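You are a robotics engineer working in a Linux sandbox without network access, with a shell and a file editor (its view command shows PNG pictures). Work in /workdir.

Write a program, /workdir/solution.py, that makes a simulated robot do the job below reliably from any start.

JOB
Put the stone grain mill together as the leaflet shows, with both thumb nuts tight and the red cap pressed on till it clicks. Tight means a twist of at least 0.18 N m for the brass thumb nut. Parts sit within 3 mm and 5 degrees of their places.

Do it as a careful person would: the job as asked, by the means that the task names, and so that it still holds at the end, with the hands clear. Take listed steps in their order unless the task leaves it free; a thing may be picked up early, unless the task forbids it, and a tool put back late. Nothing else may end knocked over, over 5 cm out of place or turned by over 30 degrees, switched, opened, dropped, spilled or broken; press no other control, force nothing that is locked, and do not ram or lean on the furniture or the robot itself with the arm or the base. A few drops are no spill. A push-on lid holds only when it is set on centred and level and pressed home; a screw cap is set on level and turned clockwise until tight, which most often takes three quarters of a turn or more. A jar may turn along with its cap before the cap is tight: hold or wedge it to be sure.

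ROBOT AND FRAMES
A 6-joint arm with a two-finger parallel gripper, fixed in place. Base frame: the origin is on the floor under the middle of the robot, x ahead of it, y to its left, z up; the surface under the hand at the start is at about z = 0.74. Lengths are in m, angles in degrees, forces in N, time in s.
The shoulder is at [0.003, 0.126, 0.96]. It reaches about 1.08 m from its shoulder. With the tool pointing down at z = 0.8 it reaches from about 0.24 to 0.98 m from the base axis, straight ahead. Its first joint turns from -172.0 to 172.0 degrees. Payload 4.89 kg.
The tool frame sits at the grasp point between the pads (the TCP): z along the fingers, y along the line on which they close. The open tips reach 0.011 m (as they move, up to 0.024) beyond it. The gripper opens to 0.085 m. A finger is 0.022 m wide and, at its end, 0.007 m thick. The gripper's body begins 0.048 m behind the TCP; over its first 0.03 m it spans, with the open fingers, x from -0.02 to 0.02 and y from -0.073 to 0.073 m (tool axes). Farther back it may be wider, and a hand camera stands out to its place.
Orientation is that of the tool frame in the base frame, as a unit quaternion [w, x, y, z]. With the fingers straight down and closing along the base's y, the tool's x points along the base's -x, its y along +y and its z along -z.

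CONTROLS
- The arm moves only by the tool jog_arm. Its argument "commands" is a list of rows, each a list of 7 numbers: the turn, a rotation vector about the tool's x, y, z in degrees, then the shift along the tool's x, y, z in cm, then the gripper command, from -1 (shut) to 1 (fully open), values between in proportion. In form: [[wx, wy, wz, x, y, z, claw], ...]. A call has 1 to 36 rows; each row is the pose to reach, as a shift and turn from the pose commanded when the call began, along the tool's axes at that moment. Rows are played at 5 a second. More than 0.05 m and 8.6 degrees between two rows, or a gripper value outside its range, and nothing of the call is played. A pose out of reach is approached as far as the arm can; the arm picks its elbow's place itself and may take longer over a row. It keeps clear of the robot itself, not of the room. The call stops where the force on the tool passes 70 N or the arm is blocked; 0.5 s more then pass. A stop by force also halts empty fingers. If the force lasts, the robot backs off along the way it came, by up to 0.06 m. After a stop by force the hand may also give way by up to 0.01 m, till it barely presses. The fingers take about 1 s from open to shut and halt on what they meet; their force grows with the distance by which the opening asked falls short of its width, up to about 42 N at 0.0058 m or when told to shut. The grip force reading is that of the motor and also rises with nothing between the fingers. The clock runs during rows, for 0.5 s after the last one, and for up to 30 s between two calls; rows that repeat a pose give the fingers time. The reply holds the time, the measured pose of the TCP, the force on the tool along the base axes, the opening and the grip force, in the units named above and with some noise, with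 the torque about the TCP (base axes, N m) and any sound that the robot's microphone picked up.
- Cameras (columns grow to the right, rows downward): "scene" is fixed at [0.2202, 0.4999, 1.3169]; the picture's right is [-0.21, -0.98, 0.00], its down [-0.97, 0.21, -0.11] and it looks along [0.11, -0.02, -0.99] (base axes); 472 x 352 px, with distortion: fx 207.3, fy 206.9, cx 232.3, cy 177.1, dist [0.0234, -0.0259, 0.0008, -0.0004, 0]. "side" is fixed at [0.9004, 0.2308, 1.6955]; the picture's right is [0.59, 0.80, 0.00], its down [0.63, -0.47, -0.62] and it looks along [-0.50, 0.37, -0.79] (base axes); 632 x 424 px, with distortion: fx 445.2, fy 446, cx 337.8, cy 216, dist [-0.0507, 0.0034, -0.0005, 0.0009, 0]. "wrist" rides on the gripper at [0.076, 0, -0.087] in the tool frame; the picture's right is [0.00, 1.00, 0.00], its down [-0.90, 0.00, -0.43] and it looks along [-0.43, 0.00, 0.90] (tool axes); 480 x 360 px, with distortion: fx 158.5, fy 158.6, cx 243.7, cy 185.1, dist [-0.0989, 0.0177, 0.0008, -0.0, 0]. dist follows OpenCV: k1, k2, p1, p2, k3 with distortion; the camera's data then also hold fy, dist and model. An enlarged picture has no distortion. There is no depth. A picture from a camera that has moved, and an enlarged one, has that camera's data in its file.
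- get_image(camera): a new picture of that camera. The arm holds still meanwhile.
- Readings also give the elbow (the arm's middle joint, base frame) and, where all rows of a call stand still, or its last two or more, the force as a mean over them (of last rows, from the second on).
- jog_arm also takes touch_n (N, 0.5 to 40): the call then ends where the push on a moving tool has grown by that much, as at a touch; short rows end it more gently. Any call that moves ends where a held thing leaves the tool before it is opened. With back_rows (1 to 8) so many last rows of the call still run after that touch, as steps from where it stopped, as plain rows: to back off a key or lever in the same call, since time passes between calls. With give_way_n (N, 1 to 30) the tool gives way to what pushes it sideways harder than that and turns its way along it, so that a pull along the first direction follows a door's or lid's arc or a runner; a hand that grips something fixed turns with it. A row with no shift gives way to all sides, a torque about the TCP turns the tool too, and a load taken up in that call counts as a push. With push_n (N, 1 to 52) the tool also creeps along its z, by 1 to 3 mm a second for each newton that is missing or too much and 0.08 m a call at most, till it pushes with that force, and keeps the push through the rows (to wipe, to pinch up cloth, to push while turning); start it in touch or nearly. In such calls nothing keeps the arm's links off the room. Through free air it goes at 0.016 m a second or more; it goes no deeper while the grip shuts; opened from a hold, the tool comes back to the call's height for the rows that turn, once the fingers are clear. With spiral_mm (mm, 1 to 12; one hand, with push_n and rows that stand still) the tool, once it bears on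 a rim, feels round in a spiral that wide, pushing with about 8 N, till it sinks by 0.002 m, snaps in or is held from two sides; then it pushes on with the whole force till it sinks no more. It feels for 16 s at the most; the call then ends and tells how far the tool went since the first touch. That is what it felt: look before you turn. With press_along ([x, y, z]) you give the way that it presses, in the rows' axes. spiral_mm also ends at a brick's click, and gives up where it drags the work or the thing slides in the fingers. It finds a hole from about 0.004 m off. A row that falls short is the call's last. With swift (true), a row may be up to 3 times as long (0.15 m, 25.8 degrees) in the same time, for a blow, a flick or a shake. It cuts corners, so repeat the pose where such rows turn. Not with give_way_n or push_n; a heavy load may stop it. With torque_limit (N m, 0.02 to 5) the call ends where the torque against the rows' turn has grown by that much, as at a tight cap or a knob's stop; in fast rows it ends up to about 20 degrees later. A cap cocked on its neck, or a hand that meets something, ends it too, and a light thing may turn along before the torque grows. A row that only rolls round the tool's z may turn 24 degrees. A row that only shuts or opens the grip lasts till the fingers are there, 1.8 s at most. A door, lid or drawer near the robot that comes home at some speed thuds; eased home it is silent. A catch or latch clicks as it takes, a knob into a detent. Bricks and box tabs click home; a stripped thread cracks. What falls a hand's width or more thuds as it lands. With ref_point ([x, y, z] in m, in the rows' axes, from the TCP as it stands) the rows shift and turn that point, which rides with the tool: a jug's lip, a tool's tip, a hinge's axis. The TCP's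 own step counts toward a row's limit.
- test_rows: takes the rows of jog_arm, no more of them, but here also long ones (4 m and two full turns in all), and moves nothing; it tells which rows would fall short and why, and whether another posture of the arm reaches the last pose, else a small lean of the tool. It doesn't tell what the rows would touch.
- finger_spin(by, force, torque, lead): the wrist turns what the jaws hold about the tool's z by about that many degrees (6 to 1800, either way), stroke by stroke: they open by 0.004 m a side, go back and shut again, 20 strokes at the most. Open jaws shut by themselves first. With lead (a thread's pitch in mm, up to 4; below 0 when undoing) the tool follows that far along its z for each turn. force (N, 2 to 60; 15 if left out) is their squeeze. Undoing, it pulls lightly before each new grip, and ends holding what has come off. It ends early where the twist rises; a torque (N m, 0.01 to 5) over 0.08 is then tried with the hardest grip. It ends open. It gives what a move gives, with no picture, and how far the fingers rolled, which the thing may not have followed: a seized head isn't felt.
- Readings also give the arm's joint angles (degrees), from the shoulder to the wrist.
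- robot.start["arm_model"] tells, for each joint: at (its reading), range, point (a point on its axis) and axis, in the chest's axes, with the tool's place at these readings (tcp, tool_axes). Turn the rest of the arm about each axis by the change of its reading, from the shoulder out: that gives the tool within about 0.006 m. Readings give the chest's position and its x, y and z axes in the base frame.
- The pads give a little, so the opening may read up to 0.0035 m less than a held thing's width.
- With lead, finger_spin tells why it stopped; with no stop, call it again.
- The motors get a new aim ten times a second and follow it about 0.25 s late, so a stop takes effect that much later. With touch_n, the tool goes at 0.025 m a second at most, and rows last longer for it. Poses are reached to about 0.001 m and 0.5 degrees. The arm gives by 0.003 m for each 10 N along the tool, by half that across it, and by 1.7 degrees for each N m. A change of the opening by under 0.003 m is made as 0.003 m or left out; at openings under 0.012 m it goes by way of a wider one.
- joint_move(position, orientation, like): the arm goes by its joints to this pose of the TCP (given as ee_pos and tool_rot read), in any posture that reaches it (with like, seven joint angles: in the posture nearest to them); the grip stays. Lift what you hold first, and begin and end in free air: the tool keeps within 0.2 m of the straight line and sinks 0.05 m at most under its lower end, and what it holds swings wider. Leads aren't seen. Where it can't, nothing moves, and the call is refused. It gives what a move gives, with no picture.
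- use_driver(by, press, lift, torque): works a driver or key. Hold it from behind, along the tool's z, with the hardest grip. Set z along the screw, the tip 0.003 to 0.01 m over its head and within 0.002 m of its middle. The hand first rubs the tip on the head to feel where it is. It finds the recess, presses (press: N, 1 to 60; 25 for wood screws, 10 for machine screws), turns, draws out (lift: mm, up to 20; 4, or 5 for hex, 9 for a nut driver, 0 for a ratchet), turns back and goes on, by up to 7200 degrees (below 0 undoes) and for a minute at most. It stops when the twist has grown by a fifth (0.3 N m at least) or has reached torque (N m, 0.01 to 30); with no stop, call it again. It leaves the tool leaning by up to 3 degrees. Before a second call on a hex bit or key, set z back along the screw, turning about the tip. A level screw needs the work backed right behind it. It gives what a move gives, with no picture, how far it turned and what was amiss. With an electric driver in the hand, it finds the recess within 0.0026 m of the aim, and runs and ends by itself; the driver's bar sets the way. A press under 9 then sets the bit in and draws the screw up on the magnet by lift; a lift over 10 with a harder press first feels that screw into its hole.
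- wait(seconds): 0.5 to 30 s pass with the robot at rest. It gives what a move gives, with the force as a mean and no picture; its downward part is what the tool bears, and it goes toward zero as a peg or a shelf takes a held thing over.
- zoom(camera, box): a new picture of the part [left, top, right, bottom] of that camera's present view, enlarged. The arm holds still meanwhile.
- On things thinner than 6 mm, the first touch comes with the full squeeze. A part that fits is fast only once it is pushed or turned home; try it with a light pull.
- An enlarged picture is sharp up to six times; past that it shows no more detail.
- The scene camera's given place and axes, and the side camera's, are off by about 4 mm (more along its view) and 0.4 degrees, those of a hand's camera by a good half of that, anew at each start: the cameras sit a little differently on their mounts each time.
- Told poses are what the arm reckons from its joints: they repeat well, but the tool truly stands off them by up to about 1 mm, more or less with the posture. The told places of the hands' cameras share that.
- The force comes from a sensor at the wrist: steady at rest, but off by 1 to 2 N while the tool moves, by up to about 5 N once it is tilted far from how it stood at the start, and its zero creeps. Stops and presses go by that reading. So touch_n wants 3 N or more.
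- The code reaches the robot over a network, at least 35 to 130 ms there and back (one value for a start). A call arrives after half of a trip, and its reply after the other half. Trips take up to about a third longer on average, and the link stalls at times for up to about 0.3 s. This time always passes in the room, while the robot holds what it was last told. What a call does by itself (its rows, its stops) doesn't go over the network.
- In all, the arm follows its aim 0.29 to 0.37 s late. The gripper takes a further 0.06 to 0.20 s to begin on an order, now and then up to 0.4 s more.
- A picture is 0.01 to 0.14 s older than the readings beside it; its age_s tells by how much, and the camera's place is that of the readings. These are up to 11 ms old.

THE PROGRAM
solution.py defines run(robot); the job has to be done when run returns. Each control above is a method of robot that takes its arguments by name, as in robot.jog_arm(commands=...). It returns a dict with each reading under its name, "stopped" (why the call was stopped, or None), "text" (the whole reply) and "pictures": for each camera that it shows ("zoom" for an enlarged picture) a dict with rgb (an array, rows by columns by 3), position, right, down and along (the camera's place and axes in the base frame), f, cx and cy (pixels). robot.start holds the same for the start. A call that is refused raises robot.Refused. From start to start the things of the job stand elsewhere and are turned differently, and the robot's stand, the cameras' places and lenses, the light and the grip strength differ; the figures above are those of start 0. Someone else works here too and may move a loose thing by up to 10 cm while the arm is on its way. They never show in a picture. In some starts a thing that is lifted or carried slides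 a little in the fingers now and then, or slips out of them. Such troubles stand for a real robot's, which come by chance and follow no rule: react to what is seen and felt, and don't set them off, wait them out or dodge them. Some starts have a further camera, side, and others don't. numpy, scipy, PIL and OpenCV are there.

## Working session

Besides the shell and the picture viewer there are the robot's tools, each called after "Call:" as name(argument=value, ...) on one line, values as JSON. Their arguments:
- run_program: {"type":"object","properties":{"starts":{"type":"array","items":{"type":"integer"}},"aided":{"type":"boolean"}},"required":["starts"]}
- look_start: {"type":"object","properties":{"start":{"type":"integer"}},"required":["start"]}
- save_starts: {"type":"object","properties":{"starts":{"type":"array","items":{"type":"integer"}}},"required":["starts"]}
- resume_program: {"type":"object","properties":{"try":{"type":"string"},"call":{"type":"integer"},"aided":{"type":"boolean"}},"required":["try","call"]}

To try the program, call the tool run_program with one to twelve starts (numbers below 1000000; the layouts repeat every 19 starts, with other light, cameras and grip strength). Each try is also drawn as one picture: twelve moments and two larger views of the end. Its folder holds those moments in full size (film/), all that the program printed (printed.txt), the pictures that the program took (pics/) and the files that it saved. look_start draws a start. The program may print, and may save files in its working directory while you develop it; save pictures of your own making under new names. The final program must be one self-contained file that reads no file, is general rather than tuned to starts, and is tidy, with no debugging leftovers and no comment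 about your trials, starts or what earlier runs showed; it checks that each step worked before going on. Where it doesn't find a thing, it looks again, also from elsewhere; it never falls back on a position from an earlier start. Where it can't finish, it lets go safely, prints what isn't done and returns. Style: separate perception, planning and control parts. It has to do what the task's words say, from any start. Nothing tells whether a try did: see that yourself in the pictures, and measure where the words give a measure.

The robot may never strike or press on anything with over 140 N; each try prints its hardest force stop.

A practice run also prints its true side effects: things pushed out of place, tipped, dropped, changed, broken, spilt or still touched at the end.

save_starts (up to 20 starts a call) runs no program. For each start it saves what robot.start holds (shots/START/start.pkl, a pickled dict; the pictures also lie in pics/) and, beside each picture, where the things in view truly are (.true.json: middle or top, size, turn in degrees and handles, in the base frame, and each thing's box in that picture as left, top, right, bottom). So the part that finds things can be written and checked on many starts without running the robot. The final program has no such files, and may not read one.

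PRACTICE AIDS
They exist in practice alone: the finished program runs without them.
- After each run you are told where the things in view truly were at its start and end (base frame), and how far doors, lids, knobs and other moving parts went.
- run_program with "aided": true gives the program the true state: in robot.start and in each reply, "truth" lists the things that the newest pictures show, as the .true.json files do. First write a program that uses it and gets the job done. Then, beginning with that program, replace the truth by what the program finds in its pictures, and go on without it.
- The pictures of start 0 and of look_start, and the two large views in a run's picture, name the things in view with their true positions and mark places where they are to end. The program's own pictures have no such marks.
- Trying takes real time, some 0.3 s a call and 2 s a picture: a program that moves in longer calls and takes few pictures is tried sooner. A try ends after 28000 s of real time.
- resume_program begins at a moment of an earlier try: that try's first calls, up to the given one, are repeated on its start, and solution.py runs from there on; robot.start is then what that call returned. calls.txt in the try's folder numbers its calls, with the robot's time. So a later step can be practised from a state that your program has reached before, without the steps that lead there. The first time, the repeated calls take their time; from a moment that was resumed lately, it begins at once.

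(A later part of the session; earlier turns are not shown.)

Call:
run_program(starts=[161,162,163,164,165,166,167,168,170,171,172,173], aided=true)

```text
start 161: the program ran to its end; ended at 1605 s after 707 calls; force stops 0; side effects: none; picture: runs/039_start161/film.png
truly, at the start (base frame, m): beech mill stand middle [0.355, 0.72, 0.851], turned -94.0 degrees; bronze bush middle [0.368, 0.587, 0.765], turned -102.0 degrees; flat-sided bed stone middle [0.025, 0.655, 0.762], turned 0.0 degrees; steel spindle middle [0.042, 0.77, 0.84], turned 0.0 degrees; white spacer ring middle [0.024, 0.552, 0.756], turned 80.0 degrees; round runner stone middle [0.14, 0.655, 0.768], turned 0.0 degrees; beech casing middle [0.57, 0.745, 0.781], turned 0.0 degrees; copper hopper middle [0.759, 0.748, 0.778], turned -115.0 degrees; dark bridge bar middle [0.58, 0.503, 0.758], turned 179.0 degrees; black crank middle [0.144, 0.77, 0.789], turned 0.0 degrees; flour catcher middle [0.235, 0.507, 0.77], turned -121.0 degrees; black sleeve middle [0.475, 0.773, 0.777], turned -44.0 degrees; black sleeve middle [0.424, 0.59, 0.777], turned -68.0 degrees; brass thumb nut middle [0.727, 0.585, 0.759], turned -151.0 degrees; brass thumb nut middle [0.409, 0.505, 0.759], turned -168.0 degrees; red spindle cap middle [0.611, 0.623, 0.759], turned -174.0 degrees
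truly, at the end (base frame, m): beech mill stand middle [0.378, 0.694, 0.851], turned -95.0 degrees; bronze bush middle [0.378, 0.694, 0.813], turned -2.0 degrees; flat-sided bed stone middle [0.378, 0.695, 0.824], turned 85.0 degrees; steel spindle middle [0.378, 0.694, 0.89], turned -6.0 degrees; white spacer ring middle [0.377, 0.694, 0.83], turned 120.0 degrees; round runner stone middle [0.377, 0.695, 0.851], turned -96.0 degrees; beech casing middle [0.379, 0.695, 0.843], turned 2.0 degrees; copper hopper middle [0.379, 0.695, 0.892], turned -107.0 degrees; dark bridge bar middle [0.378, 0.695, 0.93], turned -95.0 degrees; black crank middle [0.373, 0.648, 0.969], turned -96.0 degrees; flour catcher middle [0.344, 0.697, 0.778], turned -95.0 degrees; black sleeve middle [0.372, 0.627, 0.899], turned -156.0 degrees; black sleeve middle [0.383, 0.763, 0.899], turned -68.0 degrees; brass thumb nut middle [0.384, 0.762, 0.943], turned -175.0 degrees; brass thumb nut middle [0.372, 0.627, 0.943], turned 171.0 degrees; red spindle cap middle [0.378, 0.694, 0.973], turned -177.0 degrees
!!! SETBACK the bed stone isn't where it was #173
END real 1370 s, cpu 118, sim 1605 s, calls 707

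start 162: the program ran to its end; ended at 1943 s after 837 calls; force stops 0; side effects: none; picture: runs/039_start162/film.png
truly, at the start (base frame, m): beech mill stand middle [0.503, 0.733, 0.851], turned 11.0 degrees; bronze bush middle [0.337, 0.721, 0.765], turned 174.0 degrees; flat-sided bed stone middle [0.125, 0.655, 0.762], turned 0.0 degrees; steel spindle middle [0.142, 0.77, 0.84], turned 0.0 degrees; white spacer ring middle [0.098, 0.533, 0.756], turned 57.0 degrees; round runner stone middle [0.24, 0.655, 0.768], turned 0.0 degrees; beech casing middle [0.688, 0.748, 0.781], turned 12.0 degrees; copper hopper middle [0.854, 0.695, 0.778], turned -95.0 degrees; dark bridge bar middle [0.705, 0.659, 0.758], turned -178.0 degrees; black crank middle [0.244, 0.77, 0.789], turned 0.0 degrees; flour catcher middle [0.367, 0.501, 0.77], turned 23.0 degrees; black sleeve middle [0.847, 0.489, 0.777], turned -15.0 degrees; black sleeve middle [0.412, 0.609, 0.777], turned 138.0 degrees; brass thumb nut middle [0.586, 0.487, 0.759], turned -78.0 degrees; brass thumb nut middle [0.671, 0.508, 0.759], turned -6.0 degrees; red spindle cap middle [0.523, 0.516, 0.759], turned 84.0 degrees
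truly, at the end (base frame, m): beech mill stand middle [0.481, 0.699, 0.851], turned 3.0 degrees; bronze bush middle [0.481, 0.698, 0.813], turned -169.0 degrees; flat-sided bed stone middle [0.481, 0.699, 0.824], turned 4.0 degrees; steel spindle middle [0.482, 0.698, 0.89], turned 3.0 degrees; white spacer ring middle [0.481, 0.698, 0.83], turned 21.0 degrees; round runner stone middle [0.481, 0.698, 0.851], turned 3.0 degrees; beech casing middle [0.481, 0.699, 0.843], turned 15.0 degrees; copper hopper middle [0.482, 0.699, 0.892], turned -51.0 degrees; dark bridge bar middle [0.482, 0.698, 0.93], turned -176.0 degrees; black crank middle [0.528, 0.7, 0.969], turned 3.0 degrees; flour catcher middle [0.483, 0.665, 0.778], turned 3.0 degrees; black sleeve middle [0.413, 0.695, 0.899], turned 110.0 degrees; black sleeve middle [0.549, 0.703, 0.899], turned 160.0 degrees; brass thumb nut middle [0.549, 0.702, 0.943], turned -110.0 degrees; brass thumb nut middle [0.413, 0.695, 0.943], turned -44.0 degrees; red spindle cap middle [0.482, 0.698, 0.973], turned 84.0 degrees
!!! SETBACK the part has slipped out of the fingers #116
!!! SETBACK the part has slipped out of the fingers #409
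!!! SETBACK the fingers missed the thumb nut #579
!!! SETBACK the part has slipped out of the fingers #677
END real 1552 s, cpu 171, sim 1943 s, calls 837

start 163: the program ran to its end; ended at 1629 s after 703 calls; force stops 0; side effects: none; picture: runs/039_start163/film.png
truly, at the start (base frame, m): beech mill stand middle [0.405, 0.65, 0.851], turned 178.0 degrees; bronze bush middle [0.589, 0.56, 0.765], turned -56.0 degrees; flat-sided bed stone middle [0.096, 0.484, 0.762], turned 170.0 degrees; steel spindle middle [0.142, 0.72, 0.84], turned 0.0 degrees; white spacer ring middle [0.17, 0.493, 0.756], turned 97.0 degrees; round runner stone middle [0.24, 0.605, 0.768], turned 0.0 degrees; beech casing middle [0.603, 0.464, 0.781], turned -102.0 degrees; copper hopper middle [0.844, 0.694, 0.778], turned 129.0 degrees; dark bridge bar middle [0.74, 0.585, 0.758], turned 0.0 degrees; black crank middle [0.425, 0.526, 0.764], turned -167.0 degrees; flour catcher middle [0.338, 0.441, 0.77], turned -89.0 degrees; black sleeve middle [0.851, 0.462, 0.777], turned -98.0 degrees; black sleeve middle [0.473, 0.436, 0.777], turned 165.0 degrees; brass thumb nut middle [0.645, 0.682, 0.759], turned 39.0 degrees; brass thumb nut middle [0.62, 0.607, 0.759], turned 179.0 degrees; red spindle cap middle [0.421, 0.462, 0.759], turned -153.0 degrees
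truly, at the end (base frame, m): beech mill stand middle [0.405, 0.65, 0.851], turned 178.0 degrees; bronze bush middle [0.406, 0.649, 0.813], turned -54.0 degrees; flat-sided bed stone middle [0.405, 0.649, 0.824], turned 178.0 degrees; steel spindle middle [0.405, 0.65, 0.89], turned -3.0 degrees; white spacer ring middle [0.405, 0.649, 0.83], turned 44.0 degrees; round runner stone middle [0.406, 0.649, 0.851], turned -3.0 degrees; beech casing middle [0.405, 0.65, 0.843], turned -111.0 degrees; copper hopper middle [0.405, 0.65, 0.892], turned 66.0 degrees; dark bridge bar middle [0.405, 0.65, 0.93], turned -2.0 degrees; black crank middle [0.359, 0.652, 0.969], turned 177.0 degrees; flour catcher middle [0.406, 0.684, 0.778], turned 178.0 degrees; black sleeve middle [0.472, 0.647, 0.899], turned -100.0 degrees; black sleeve middle [0.337, 0.652, 0.899], turned 163.0 degrees; brass thumb nut middle [0.473, 0.647, 0.943], turned 4.0 degrees; brass thumb nut middle [0.337, 0.652, 0.943], turned 159.0 degrees; red spindle cap middle [0.404, 0.65, 0.973], turned -149.0 degrees
!!! SETBACK the casing isn't where it was #276
END real 1391 s, cpu 114, sim 1629 s, calls 703

start 164: the program ran to its end; ended at 1640 s after 685 calls; force stops 0; side effects: none; picture: runs/039_start164/film.png
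truly, at the start (base frame, m): beech mill stand middle [0.267, 0.788, 0.851], turned -4.0 degrees; bronze bush middle [0.378, 0.648, 0.765], turned 164.0 degrees; flat-sided bed stone middle [-0.025, 0.655, 0.762], turned 0.0 degrees; steel spindle middle [-0.008, 0.77, 0.84], turned 0.0 degrees; white spacer ring middle [-0.009, 0.536, 0.756], turned -106.0 degrees; round runner stone middle [0.09, 0.655, 0.768], turned 0.0 degrees; beech casing middle [0.532, 0.726, 0.781], turned 111.0 degrees; copper hopper middle [0.692, 0.715, 0.778], turned 148.0 degrees; dark bridge bar middle [0.509, 0.56, 0.758], turned -65.0 degrees; black crank middle [0.169, 0.62, 0.764], turned -94.0 degrees; flour catcher middle [0.266, 0.559, 0.77], turned -176.0 degrees; black sleeve middle [0.38, 0.496, 0.777], turned 137.0 degrees; black sleeve middle [0.349, 0.596, 0.777], turned 77.0 degrees; brass thumb nut middle [0.636, 0.524, 0.759], turned 49.0 degrees; brass thumb nut middle [0.686, 0.557, 0.759], turned -1.0 degrees; red spindle cap middle [0.317, 0.653, 0.759], turned 145.0 degrees
truly, at the end (base frame, m): beech mill stand middle [0.267, 0.788, 0.851], turned -4.0 degrees; bronze bush middle [0.267, 0.788, 0.813], turned 154.0 degrees; flat-sided bed stone middle [0.267, 0.789, 0.824], turned -4.0 degrees; steel spindle middle [0.267, 0.788, 0.89], turned -5.0 degrees; white spacer ring middle [0.267, 0.788, 0.83], turned -48.0 degrees; round runner stone middle [0.267, 0.789, 0.851], turned 174.0 degrees; beech casing middle [0.268, 0.789, 0.843], turned 113.0 degrees; copper hopper middle [0.268, 0.789, 0.892], turned 147.0 degrees; dark bridge bar middle [0.267, 0.788, 0.93], turned 176.0 degrees; black crank middle [0.313, 0.784, 0.969], turned -5.0 degrees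; flour catcher middle [0.265, 0.754, 0.778], turned -5.0 degrees; black sleeve middle [0.199, 0.794, 0.899], turned 134.0 degrees; black sleeve middle [0.335, 0.783, 0.899], turned 71.0 degrees; brass thumb nut middle [0.335, 0.783, 0.943], turned 20.0 degrees; brass thumb nut middle [0.199, 0.793, 0.943], turned -31.0 degrees; red spindle cap middle [0.268, 0.788, 0.973], turned 146.0 degrees
END real 1364 s, cpu 105, sim 1640 s, calls 685

start 165: the program ran to its end; ended at 1590 s after 693 calls; force stops 0; side effects: none; picture: runs/039_start165/film.png
truly, at the start (base frame, m): beech mill stand middle [0.332, 0.534, 0.851], turned -178.0 degrees; bronze bush middle [0.266, 0.425, 0.765], turned -85.0 degrees; flat-sided bed stone middle [-0.021, 0.366, 0.762], turned -155.0 degrees; steel spindle middle [-0.008, 0.62, 0.84], turned 0.0 degrees; white spacer ring middle [0.049, 0.366, 0.756], turned -89.0 degrees; round runner stone middle [0.09, 0.505, 0.768], turned 0.0 degrees; beech casing middle [0.671, 0.587, 0.781], turned 93.0 degrees; copper hopper middle [0.678, 0.378, 0.778], turned 81.0 degrees; dark bridge bar middle [0.59, 0.485, 0.758], turned 0.0 degrees; black crank middle [0.144, 0.666, 0.758], turned -9.0 degrees; flour catcher middle [0.158, 0.341, 0.77], turned -101.0 degrees; black sleeve middle [0.525, 0.572, 0.777], turned -106.0 degrees; black sleeve middle [0.277, 0.353, 0.777], turned -64.0 degrees; brass thumb nut middle [0.357, 0.411, 0.759], turned 81.0 degrees; brass thumb nut middle [0.566, 0.396, 0.759], turned -179.0 degrees; red spindle cap middle [0.501, 0.405, 0.759], turned -176.0 degrees
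truly, at the end (base frame, m): beech mill stand middle [0.332, 0.534, 0.851], turned -178.0 degrees; bronze bush middle [0.332, 0.533, 0.813], turned -71.0 degrees; flat-sided bed stone middle [0.332, 0.533, 0.824], turned -179.0 degrees; steel spindle middle [0.332, 0.534, 0.89], turned 2.0 degrees; white spacer ring middle [0.332, 0.533, 0.83], turned -84.0 degrees; round runner stone middle [0.333, 0.533, 0.851], turned 2.0 degrees; beech casing middle [0.333, 0.534, 0.843], turned 89.0 degrees; copper hopper middle [0.333, 0.534, 0.892], turned 81.0 degrees; dark bridge bar middle [0.333, 0.534, 0.93], turned 3.0 degrees; black crank middle [0.287, 0.532, 0.97], turned -178.0 degrees; flour catcher middle [0.331, 0.568, 0.778], turned -178.0 degrees; black sleeve middle [0.264, 0.53, 0.899], turned -112.0 degrees; black sleeve middle [0.4, 0.536, 0.899], turned -67.0 degrees; brass thumb nut middle [0.4, 0.536, 0.943], turned 52.0 degrees; brass thumb nut middle [0.264, 0.531, 0.943], turned 163.0 degrees; red spindle cap middle [0.332, 0.534, 0.973], turned -170.0 degrees
END real 1375 s, cpu 114, sim 1590 s, calls 693

start 166: the program ran to its end; ended at 1488 s after 656 calls; force stops 0; side effects: none; picture: runs/039_start166/film.png
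truly, at the start (base frame, m): beech mill stand middle [0.272, 0.708, 0.851], turned 13.0 degrees; bronze bush middle [0.337, 0.474, 0.765], turned -60.0 degrees; flat-sided bed stone middle [-0.025, 0.605, 0.762], turned 0.0 degrees; steel spindle middle [-0.008, 0.72, 0.84], turned 0.0 degrees; white spacer ring middle [0.055, 0.483, 0.756], turned -23.0 degrees; round runner stone middle [0.09, 0.605, 0.768], turned 0.0 degrees; beech casing middle [0.52, 0.695, 0.781], turned 0.0 degrees; copper hopper middle [0.714, 0.72, 0.778], turned 14.0 degrees; dark bridge bar middle [0.626, 0.597, 0.758], turned -14.0 degrees; black crank middle [0.094, 0.72, 0.789], turned 0.0 degrees; flour catcher middle [0.267, 0.544, 0.77], turned -93.0 degrees; black sleeve middle [0.184, 0.46, 0.777], turned -151.0 degrees; black sleeve middle [0.443, 0.564, 0.777], turned -103.0 degrees; brass thumb nut middle [0.602, 0.67, 0.759], turned 28.0 degrees; brass thumb nut middle [0.697, 0.507, 0.759], turned 10.0 degrees; red spindle cap middle [0.431, 0.46, 0.759], turned 110.0 degrees
truly, at the end (base frame, m): beech mill stand middle [0.272, 0.708, 0.851], turned 13.0 degrees; bronze bush middle [0.272, 0.708, 0.813], turned -64.0 degrees; flat-sided bed stone middle [0.272, 0.708, 0.824], turned 14.0 degrees; steel spindle middle [0.273, 0.708, 0.89], turned 13.0 degrees; white spacer ring middle [0.272, 0.708, 0.83], turned -170.0 degrees; round runner stone middle [0.273, 0.708, 0.851], turned -167.0 degrees; beech casing middle [0.273, 0.708, 0.843], turned 8.0 degrees; copper hopper middle [0.273, 0.709, 0.892], turned 38.0 degrees; dark bridge bar middle [0.272, 0.708, 0.93], turned 13.0 degrees; black crank middle [0.318, 0.719, 0.969], turned 13.0 degrees; flour catcher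 middle [0.281, 0.674, 0.778], turned 13.0 degrees; black sleeve middle [0.338, 0.724, 0.899], turned -154.0 degrees; black sleeve middle [0.206, 0.692, 0.899], turned -100.0 degrees; brass thumb nut middle [0.206, 0.692, 0.943], turned -3.0 degrees; brass thumb nut middle [0.338, 0.724, 0.943], turned -11.0 degrees; red spindle cap middle [0.273, 0.708, 0.973], turned 112.0 degrees
END real 1257 s, cpu 106, sim 1488 s, calls 656

start 167: the program ran to its end; ended at 1670 s after 740 calls; force stops 0; side effects: none; picture: runs/039_start167/film.png
truly, at the start (base frame, m): beech mill stand middle [0.38, 0.62, 0.851], turned 0.0 degrees; bronze bush middle [0.254, 0.68, 0.765], turned -3.0 degrees; flat-sided bed stone middle [0.025, 0.555, 0.762], turned 0.0 degrees; steel spindle middle [0.042, 0.67, 0.84], turned 0.0 degrees; white spacer ring middle [-0.017, 0.457, 0.756], turned -170.0 degrees; round runner stone middle [0.14, 0.555, 0.768], turned 0.0 degrees; beech casing middle [0.57, 0.645, 0.781], turned 0.0 degrees; copper hopper middle [0.737, 0.63, 0.778], turned 26.0 degrees; dark bridge bar middle [0.532, 0.5, 0.758], turned -178.0 degrees; black crank middle [0.159, 0.676, 0.787], turned -93.0 degrees; flour catcher middle [0.23, 0.397, 0.77], turned -24.0 degrees; black sleeve middle [0.384, 0.517, 0.777], turned 54.0 degrees; black sleeve middle [0.406, 0.419, 0.777], turned 93.0 degrees; brass thumb nut middle [0.534, 0.387, 0.759], turned 135.0 degrees; brass thumb nut middle [0.723, 0.413, 0.759], turned -95.0 degrees; red spindle cap middle [0.35, 0.396, 0.759], turned -143.0 degrees
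truly, at the end (base frame, m): beech mill stand middle [0.38, 0.62, 0.851], turned 0.0 degrees; bronze bush middle [0.381, 0.62, 0.813], turned 17.0 degrees; flat-sided bed stone middle [0.381, 0.62, 0.824], turned 0.0 degrees; steel spindle middle [0.381, 0.62, 0.89], turned 0.0 degrees; white spacer ring middle [0.38, 0.62, 0.83], turned 23.0 degrees; round runner stone middle [0.381, 0.621, 0.851], turned 0.0 degrees; beech casing middle [0.38, 0.62, 0.843], turned 3.0 degrees; copper hopper middle [0.38, 0.619, 0.892], turned 23.0 degrees; dark bridge bar middle [0.38, 0.62, 0.93], turned 180.0 degrees; black crank middle [0.427, 0.62, 0.969], turned 0.0 degrees; flour catcher middle [0.38, 0.586, 0.778], turned 0.0 degrees; black sleeve middle [0.448, 0.62, 0.899], turned 58.0 degrees; black sleeve middle [0.312, 0.62, 0.899], turned 94.0 degrees; brass thumb nut middle [0.312, 0.62, 0.943], turned 106.0 degrees; brass thumb nut middle [0.448, 0.62, 0.943], turned -120.0 degrees; red spindle cap middle [0.381, 0.62, 0.973], turned -147.0 degrees
!!! SETBACK the part has slipped out of the fingers #307
!!! SETBACK the part has slipped out of the fingers #374
END real 1445 s, cpu 167, sim 1670 s, calls 740

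start 168: the program ran to its end; ended at 1523 s after 663 calls; force stops 0; side effects: none; picture: runs/039_start168/film.png
truly, at the start (base frame, m): beech mill stand middle [0.38, 0.62, 0.851], turned 0.0 degrees; bronze bush middle [0.235, 0.539, 0.765], turned 77.0 degrees; flat-sided bed stone middle [0.025, 0.555, 0.762], turned 0.0 degrees; steel spindle middle [0.042, 0.67, 0.84], turned 0.0 degrees; white spacer ring middle [0.13, 0.44, 0.756], turned 0.0 degrees; round runner stone middle [0.14, 0.555, 0.768], turned 0.0 degrees; beech casing middle [0.57, 0.645, 0.781], turned 0.0 degrees; copper hopper middle [0.715, 0.645, 0.778], turned 0.0 degrees; dark bridge bar middle [0.626, 0.56, 0.758], turned -175.0 degrees; black crank middle [0.144, 0.67, 0.789], turned 0.0 degrees; flour catcher middle [0.364, 0.446, 0.77], turned -112.0 degrees; black sleeve middle [0.516, 0.477, 0.777], turned -28.0 degrees; black sleeve middle [0.26, 0.498, 0.777], turned 100.0 degrees; brass thumb nut middle [0.674, 0.472, 0.759], turned 95.0 degrees; brass thumb nut middle [0.468, 0.513, 0.759], turned 131.0 degrees; red spindle cap middle [0.642, 0.404, 0.759], turned 25.0 degrees
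truly, at the end (base frame, m): beech mill stand middle [0.38, 0.62, 0.851], turned 0.0 degrees; bronze bush middle [0.38, 0.62, 0.813], turned 58.0 degrees; flat-sided bed stone middle [0.38, 0.621, 0.824], turned 0.0 degrees; steel spindle middle [0.38, 0.62, 0.89], turned 0.0 degrees; white spacer ring middle [0.379, 0.62, 0.83], turned -150.0 degrees; round runner stone middle [0.38, 0.621, 0.851], turned 0.0 degrees; beech casing middle [0.379, 0.62, 0.843], turned -3.0 degrees; copper hopper middle [0.378, 0.619, 0.892], turned 1.0 degrees; dark bridge bar middle [0.379, 0.621, 0.93], turned -180.0 degrees; black crank middle [0.426, 0.62, 0.969], turned 0.0 degrees; flour catcher middle [0.38, 0.585, 0.778], turned 0.0 degrees; black sleeve middle [0.448, 0.62, 0.899], turned -35.0 degrees; black sleeve middle [0.312, 0.619, 0.899], turned 91.0 degrees; brass thumb nut middle [0.448, 0.62, 0.943], turned 81.0 degrees; brass thumb nut middle [0.312, 0.62, 0.943], turned 95.0 degrees; red spindle cap middle [0.38, 0.621, 0.973], turned 24.0 degrees
END real 1349 s, cpu 112, sim 1523 s, calls 663

start 170: the program ran to its end; ended at 1769 s after 741 calls; force stops 0; side effects: none; picture: runs/039_start170/film.png
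truly, at the start (base frame, m): beech mill stand middle [0.403, 0.68, 0.851], turned 22.0 degrees; bronze bush middle [0.164, 0.525, 0.765], turned 140.0 degrees; flat-sided bed stone middle [0.025, 0.655, 0.762], turned 0.0 degrees; steel spindle middle [0.042, 0.77, 0.84], turned 0.0 degrees; white spacer ring middle [0.067, 0.558, 0.756], turned -167.0 degrees; round runner stone middle [0.14, 0.655, 0.768], turned 0.0 degrees; beech casing middle [0.57, 0.745, 0.781], turned 0.0 degrees; copper hopper middle [0.718, 0.76, 0.778], turned 18.0 degrees; dark bridge bar middle [0.64, 0.635, 0.758], turned 0.0 degrees; black crank middle [0.259, 0.731, 0.764], turned 132.0 degrees; flour catcher middle [0.301, 0.535, 0.77], turned 90.0 degrees; black sleeve middle [0.626, 0.671, 0.777], turned -82.0 degrees; black sleeve middle [0.637, 0.572, 0.777], turned -166.0 degrees; brass thumb nut middle [0.763, 0.588, 0.759], turned -104.0 degrees; brass thumb nut middle [0.754, 0.635, 0.759], turned 114.0 degrees; red spindle cap middle [0.432, 0.494, 0.759], turned 107.0 degrees
truly, at the end (base frame, m): beech mill stand middle [0.403, 0.68, 0.851], turned 22.0 degrees; bronze bush middle [0.403, 0.68, 0.813], turned 132.0 degrees; flat-sided bed stone middle [0.403, 0.679, 0.824], turned 23.0 degrees; steel spindle middle [0.403, 0.68, 0.89], turned 21.0 degrees; white spacer ring middle [0.402, 0.679, 0.83], turned -171.0 degrees; round runner stone middle [0.402, 0.68, 0.851], turned -159.0 degrees; beech casing middle [0.403, 0.679, 0.843], turned -9.0 degrees; copper hopper middle [0.402, 0.68, 0.892], turned 31.0 degrees; dark bridge bar middle [0.403, 0.68, 0.93], turned 23.0 degrees; black crank middle [0.446, 0.697, 0.969], turned 21.0 degrees; flour catcher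 middle [0.416, 0.648, 0.778], turned 23.0 degrees; black sleeve middle [0.34, 0.655, 0.899], turned -83.0 degrees; black sleeve middle [0.466, 0.706, 0.899], turned -176.0 degrees; brass thumb nut middle [0.466, 0.706, 0.943], turned -130.0 degrees; brass thumb nut middle [0.34, 0.654, 0.943], turned 98.0 degrees; red spindle cap middle [0.403, 0.68, 0.973], turned 102.0 degrees
!!! SETBACK the fingers missed the thumb nut #459
END real 1458 s, cpu 112, sim 1769 s, calls 741

start 171: the program ran to its end; ended at 1629 s after 714 calls; force stops 0; side effects: none; picture: runs/039_start171/film.png
truly, at the start (base frame, m): beech mill stand middle [0.369, 0.494, 0.851], turned 177.0 degrees; bronze bush middle [0.223, 0.62, 0.765], turned -112.0 degrees; flat-sided bed stone middle [-0.025, 0.505, 0.762], turned 0.0 degrees; steel spindle middle [-0.008, 0.62, 0.84], turned 0.0 degrees; white spacer ring middle [0.017, 0.368, 0.756], turned 167.0 degrees; round runner stone middle [0.09, 0.505, 0.768], turned 0.0 degrees; beech casing middle [0.52, 0.595, 0.781], turned 0.0 degrees; copper hopper middle [0.691, 0.593, 0.778], turned -80.0 degrees; dark bridge bar middle [0.547, 0.341, 0.758], turned 179.0 degrees; black crank middle [0.094, 0.62, 0.789], turned 0.0 degrees; flour catcher middle [0.216, 0.361, 0.77], turned 179.0 degrees; black sleeve middle [0.308, 0.382, 0.777], turned 83.0 degrees; black sleeve middle [0.388, 0.593, 0.777], turned 47.0 degrees; brass thumb nut middle [0.351, 0.353, 0.759], turned 159.0 degrees; brass thumb nut middle [0.604, 0.499, 0.759], turned 165.0 degrees; red spindle cap middle [0.511, 0.4, 0.759], turned -58.0 degrees
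truly, at the end (base frame, m): beech mill stand middle [0.369, 0.494, 0.851], turned 177.0 degrees; bronze bush middle [0.369, 0.494, 0.813], turned -112.0 degrees; flat-sided bed stone middle [0.369, 0.494, 0.824], turned -3.0 degrees; steel spindle middle [0.369, 0.494, 0.89], turned -4.0 degrees; white spacer ring middle [0.369, 0.494, 0.83], turned 19.0 degrees; round runner stone middle [0.369, 0.494, 0.851], turned -3.0 degrees; beech casing middle [0.369, 0.494, 0.843], turned -2.0 degrees; copper hopper middle [0.368, 0.494, 0.892], turned -82.0 degrees; dark bridge bar middle [0.369, 0.494, 0.93], turned 177.0 degrees; black crank middle [0.323, 0.497, 0.969], turned 176.0 degrees; flour catcher middle [0.371, 0.527, 0.778], turned 176.0 degrees; black sleeve middle [0.437, 0.49, 0.899], turned 73.0 degrees; black sleeve middle [0.3, 0.498, 0.899], turned 52.0 degrees; brass thumb nut middle [0.437, 0.49, 0.943], turned 131.0 degrees; brass thumb nut middle [0.301, 0.497, 0.943], turned 145.0 degrees; red spindle cap middle [0.369, 0.494, 0.973], turned -61.0 degrees
!!! SETBACK the part has slipped out of the fingers #162
END real 1415 s, cpu 127, sim 1629 s, calls 714

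start 172: the program ran to its end; ended at 1739 s after 753 calls; force stops 0; side effects: none; picture: runs/039_start172/film.png
truly, at the start (base frame, m): beech mill stand middle [0.472, 0.671, 0.851], turned -88.0 degrees; bronze bush middle [0.311, 0.726, 0.765], turned -136.0 degrees; flat-sided bed stone middle [0.075, 0.605, 0.762], turned 0.0 degrees; steel spindle middle [0.092, 0.72, 0.84], turned 0.0 degrees; white spacer ring middle [0.136, 0.503, 0.756], turned 111.0 degrees; round runner stone middle [0.19, 0.605, 0.768], turned 0.0 degrees; beech casing middle [0.62, 0.695, 0.781], turned 0.0 degrees; copper hopper middle [0.756, 0.677, 0.778], turned 71.0 degrees; dark bridge bar middle [0.69, 0.585, 0.758], turned 0.0 degrees; black crank middle [0.194, 0.72, 0.789], turned 0.0 degrees; flour catcher middle [0.288, 0.516, 0.77], turned 0.0 degrees; black sleeve middle [0.745, 0.488, 0.777], turned -156.0 degrees; black sleeve middle [0.597, 0.486, 0.777], turned 104.0 degrees; brass thumb nut middle [0.4, 0.465, 0.759], turned 158.0 degrees; brass thumb nut middle [0.777, 0.532, 0.759], turned -49.0 degrees; red spindle cap middle [0.292, 0.639, 0.759], turned -11.0 degrees
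truly, at the end (base frame, m): beech mill stand middle [0.472, 0.671, 0.851], turned -88.0 degrees; bronze bush middle [0.473, 0.671, 0.813], turned -150.0 degrees; flat-sided bed stone middle [0.472, 0.671, 0.824], turned -88.0 degrees; steel spindle middle [0.472, 0.671, 0.89], turned 1.0 degrees; white spacer ring middle [0.472, 0.671, 0.83], turned 107.0 degrees; round runner stone middle [0.473, 0.671, 0.851], turned 91.0 degrees; beech casing middle [0.473, 0.671, 0.843], turned 14.0 degrees; copper hopper middle [0.473, 0.672, 0.892], turned 72.0 degrees; dark bridge bar middle [0.472, 0.672, 0.93], turned 92.0 degrees; black crank middle [0.473, 0.625, 0.969], turned -89.0 degrees; flour catcher middle [0.438, 0.669, 0.778], turned -88.0 degrees; black sleeve middle [0.474, 0.604, 0.899], turned -155.0 degrees; black sleeve middle [0.47, 0.739, 0.899], turned 97.0 degrees; brass thumb nut middle [0.47, 0.739, 0.943], turned 160.0 degrees; brass thumb nut middle [0.475, 0.603, 0.943], turned -64.0 degrees; red spindle cap middle [0.473, 0.671, 0.973], turned -14.0 degrees
!!! SETBACK the fingers missed the bronze bush #42
!!! SETBACK the part has slipped out of the fingers #574
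!!! SETBACK the part has slipped out of the fingers #677
END real 1473 s, cpu 165, sim 1739 s, calls 753

start 173: the program ran to its end; ended at 1564 s after 659 calls; force stops 0; side effects: none; picture: runs/039_start173/film.png
truly, at the start (base frame, m): beech mill stand middle [0.33, 0.57, 0.851], turned 0.0 degrees; bronze bush middle [0.212, 0.545, 0.765], turned -46.0 degrees; flat-sided bed stone middle [0.007, 0.371, 0.762], turned 74.0 degrees; steel spindle middle [-0.008, 0.62, 0.84], turned 0.0 degrees; white spacer ring middle [0.078, 0.37, 0.756], turned -27.0 degrees; round runner stone middle [0.09, 0.505, 0.768], turned 0.0 degrees; beech casing middle [0.532, 0.622, 0.781], turned 107.0 degrees; copper hopper middle [0.711, 0.57, 0.778], turned 43.0 degrees; dark bridge bar middle [0.679, 0.451, 0.758], turned -170.0 degrees; black crank middle [0.12, 0.618, 0.787], turned -74.0 degrees; flour catcher middle [0.32, 0.413, 0.77], turned -58.0 degrees; black sleeve middle [0.21, 0.608, 0.777], turned 65.0 degrees; black sleeve middle [0.417, 0.346, 0.777], turned 15.0 degrees; brass thumb nut middle [0.538, 0.461, 0.759], turned -115.0 degrees; brass thumb nut middle [0.543, 0.36, 0.759], turned 133.0 degrees; red spindle cap middle [0.212, 0.371, 0.759], turned 131.0 degrees
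truly, at the end (base frame, m): beech mill stand middle [0.33, 0.57, 0.851], turned 0.0 degrees; bronze bush middle [0.33, 0.57, 0.813], turned -83.0 degrees; flat-sided bed stone middle [0.329, 0.57, 0.824], turned 0.0 degrees; steel spindle middle [0.33, 0.571, 0.89], turned 0.0 degrees; white spacer ring middle [0.33, 0.571, 0.83], turned -179.0 degrees; round runner stone middle [0.33, 0.57, 0.851], turned 0.0 degrees; beech casing middle [0.33, 0.57, 0.843], turned 106.0 degrees; copper hopper middle [0.329, 0.57, 0.892], turned 47.0 degrees; dark bridge bar middle [0.33, 0.571, 0.93], turned -180.0 degrees; black crank middle [0.376, 0.571, 0.969], turned 0.0 degrees; flour catcher middle [0.33, 0.537, 0.778], turned 0.0 degrees; black sleeve middle [0.261, 0.571, 0.899], turned 67.0 degrees; black sleeve middle [0.398, 0.57, 0.899], turned 17.0 degrees; brass thumb nut middle [0.262, 0.57, 0.943], turned -153.0 degrees; brass thumb nut middle [0.398, 0.57, 0.943], turned 111.0 degrees; red spindle cap middle [0.331, 0.571, 0.973], turned 135.0 degrees
END real 1367 s, cpu 115, sim 1564 s, calls 659
```

```bash
cd /workdir; for f in runs/03[89]*/log.txt; do echo -n "$(grep -c 'torque asked' $f)/$(grep -c 'heard: snap' $f) "; done; echo; grep -h "heard" runs/03[89]*/log.txt | sed -e 's/.*\[.heard/heard/' | sort | uniq -c; cp -r src dev/src_039
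```

```text
2/1 2/2 2/2 2/2 2/1 2/1 2/1 2/1 2/1 2/1 2/1 2/1 2/1 2/1 2/1 2/1 2/1 2/1 2/1 2/1 2/2 2/1 2/2 2/1 
      1   SHORT 689 13 [ 0.02 -0.2  -9.2  -0.35 -0.1  -0.  ] t: 1615.8 | ee_pos: [0.2684, 0.7941, 0.9919] | tool_rot: [-0.001, 0.031, 1.0, 0.003] | ft_force: [-0.1, -0.1, 17.7] | mean force: [0.01, -0.12, 17.69] | ft_torque: [-0.09, 0.06, 0.0] | grip_width: 0.0235 | grip_force: 29.8 | joint angles: [65.8, 48.3, 0.0, 43.0, 91.6, 89.8, 69.5] | elbow: [0.184, 0.2929, 1.2421] | joints allow a turn about the tool's z of: [100.0, -240.0] | chest position: [-0.0001, -0.0004, 0.9602] | chest axes: [[1.0, 0.0, 0.0002], [0.0, 1.0, 0.0004], [-0.0002, -0.0004, 1.0]] | heard: snap
      1   SHORT 732 13 [-0.02 -0.32 -8.68 -0.19 -0.26 -0.13] t: 1756.6 | ee_pos: [0.4024, 0.6795, 0.9913] | tool_rot: [0.003, -0.151, 0.988, 0.002] | ft_force: [-2.0, -2.0, 17.0] | mean force: [-2.14, -1.8, 17.02] | ft_torque: [-0.12, 0.01, 0.03] | grip_width: 0.0241 | grip_force: 21.0 | joint angles: [53.2, 37.9, 0.0, 61.3, 99.7, 90.1, 35.8] | elbow: [0.2112, 0.2127, 1.2951] | joints allow a turn about the tool's z of: [140.0, -210.0] | chest position: [-0.0003, -0.0004, 0.9601] | chest axes: [[1.0, 0.0, 0.0003], [0.0, 1.0, 0.0004], [-0.0003, -0.0004, 1.0]] | heard: snap
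      1   SHORT 744 13 [-0.49 -0.41 -9.18  0.33 -0.32 -0.  ] t: 1727.0 | ee_pos: [0.4729, 0.6715, 0.9933] | tool_rot: [-0.004, 0.716, -0.698, 0.0] | ft_force: [-0.8, -1.0, 17.4] | mean force: [-0.8, -1.09, 17.24] | ft_torque: [-0.04, 0.1, 0.09] | grip_width: 0.0236 | grip_force: 25.6 | joint angles: [48.6, 42.2, 0.0, 53.7, 96.3, 90.0, -42.8] | elbow: [0.244, 0.2191, 1.2751] | joints allow a turn about the tool's z of: [210.0, -130.0] | chest position: [-0.0004, -0.0003, 0.9599] | chest axes: [[1.0, 0.0, 0.0003], [0.0, 1.0, 0.0004], [-0.0003, -0.0004, 1.0]] | heard: snap
      1   SHORT 792 13 [ 0.84  0.26 -5.12 -0.32 -0.23 -0.16] t: 1914.1 | ee_pos: [0.2592, 0.627, 0.9901] | tool_rot: [-0.137, -0.01, 0.99, -0.001] | ft_force: [0.1, -0.5, 13.6] | mean force: [-0.05, -0.45, 13.84] | ft_torque: [0.06, -0.03, 0.02] | grip_width: 0.0239 | grip_force: 20.5 | joint angles: [55.8, 26.8, 0.0, 78.1, 95.5, 77.1, 53.7] | elbow: [0.162, 0.162, 1.3389] | joints allow a turn about the tool's z of: [120.0, -230.0] | chest position: [-0.0001, -0.0, 0.96] | chest axes: [[1.0, 0.0, 0.0001], [0.0, 1.0, 0.0003], [-0.0001, -0.0003, 1.0]] | heard: snap
      1   SHORT 813 12 [-0.06  0.55 -7.82 -0.17  0.32  0.  ] t: 1903.4 | ee_pos: [0.4785, 0.7063, 0.9909] | tool_rot: [0.003, 0.688, 0.725, 0.004] | ft_force: [0.6, 1.6, 14.2] | mean force: [0.54, 1.41, 14.22] | ft_torque: [-0.01, -0.02, 0.06] | grip_width: 0.0237 | grip_force: 20.6 | joint angles: [50.1, 48.3, 0.0, 43.4, 92.0, 90.4, 137.0] | elbow: [0.2579, 0.2481, 1.2428] | joints allow a turn about the tool's z of: [30.0, -310.0] | chest position: [-0.0001, -0.0001, 0.96] | chest axes: [[1.0, 0.0, 0.0002], [0.0, 1.0, 0.0003], [-0.0002, -0.0003, 1.0]] | heard: snap
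     24 heard: snap']
      1 heard: thud']
```

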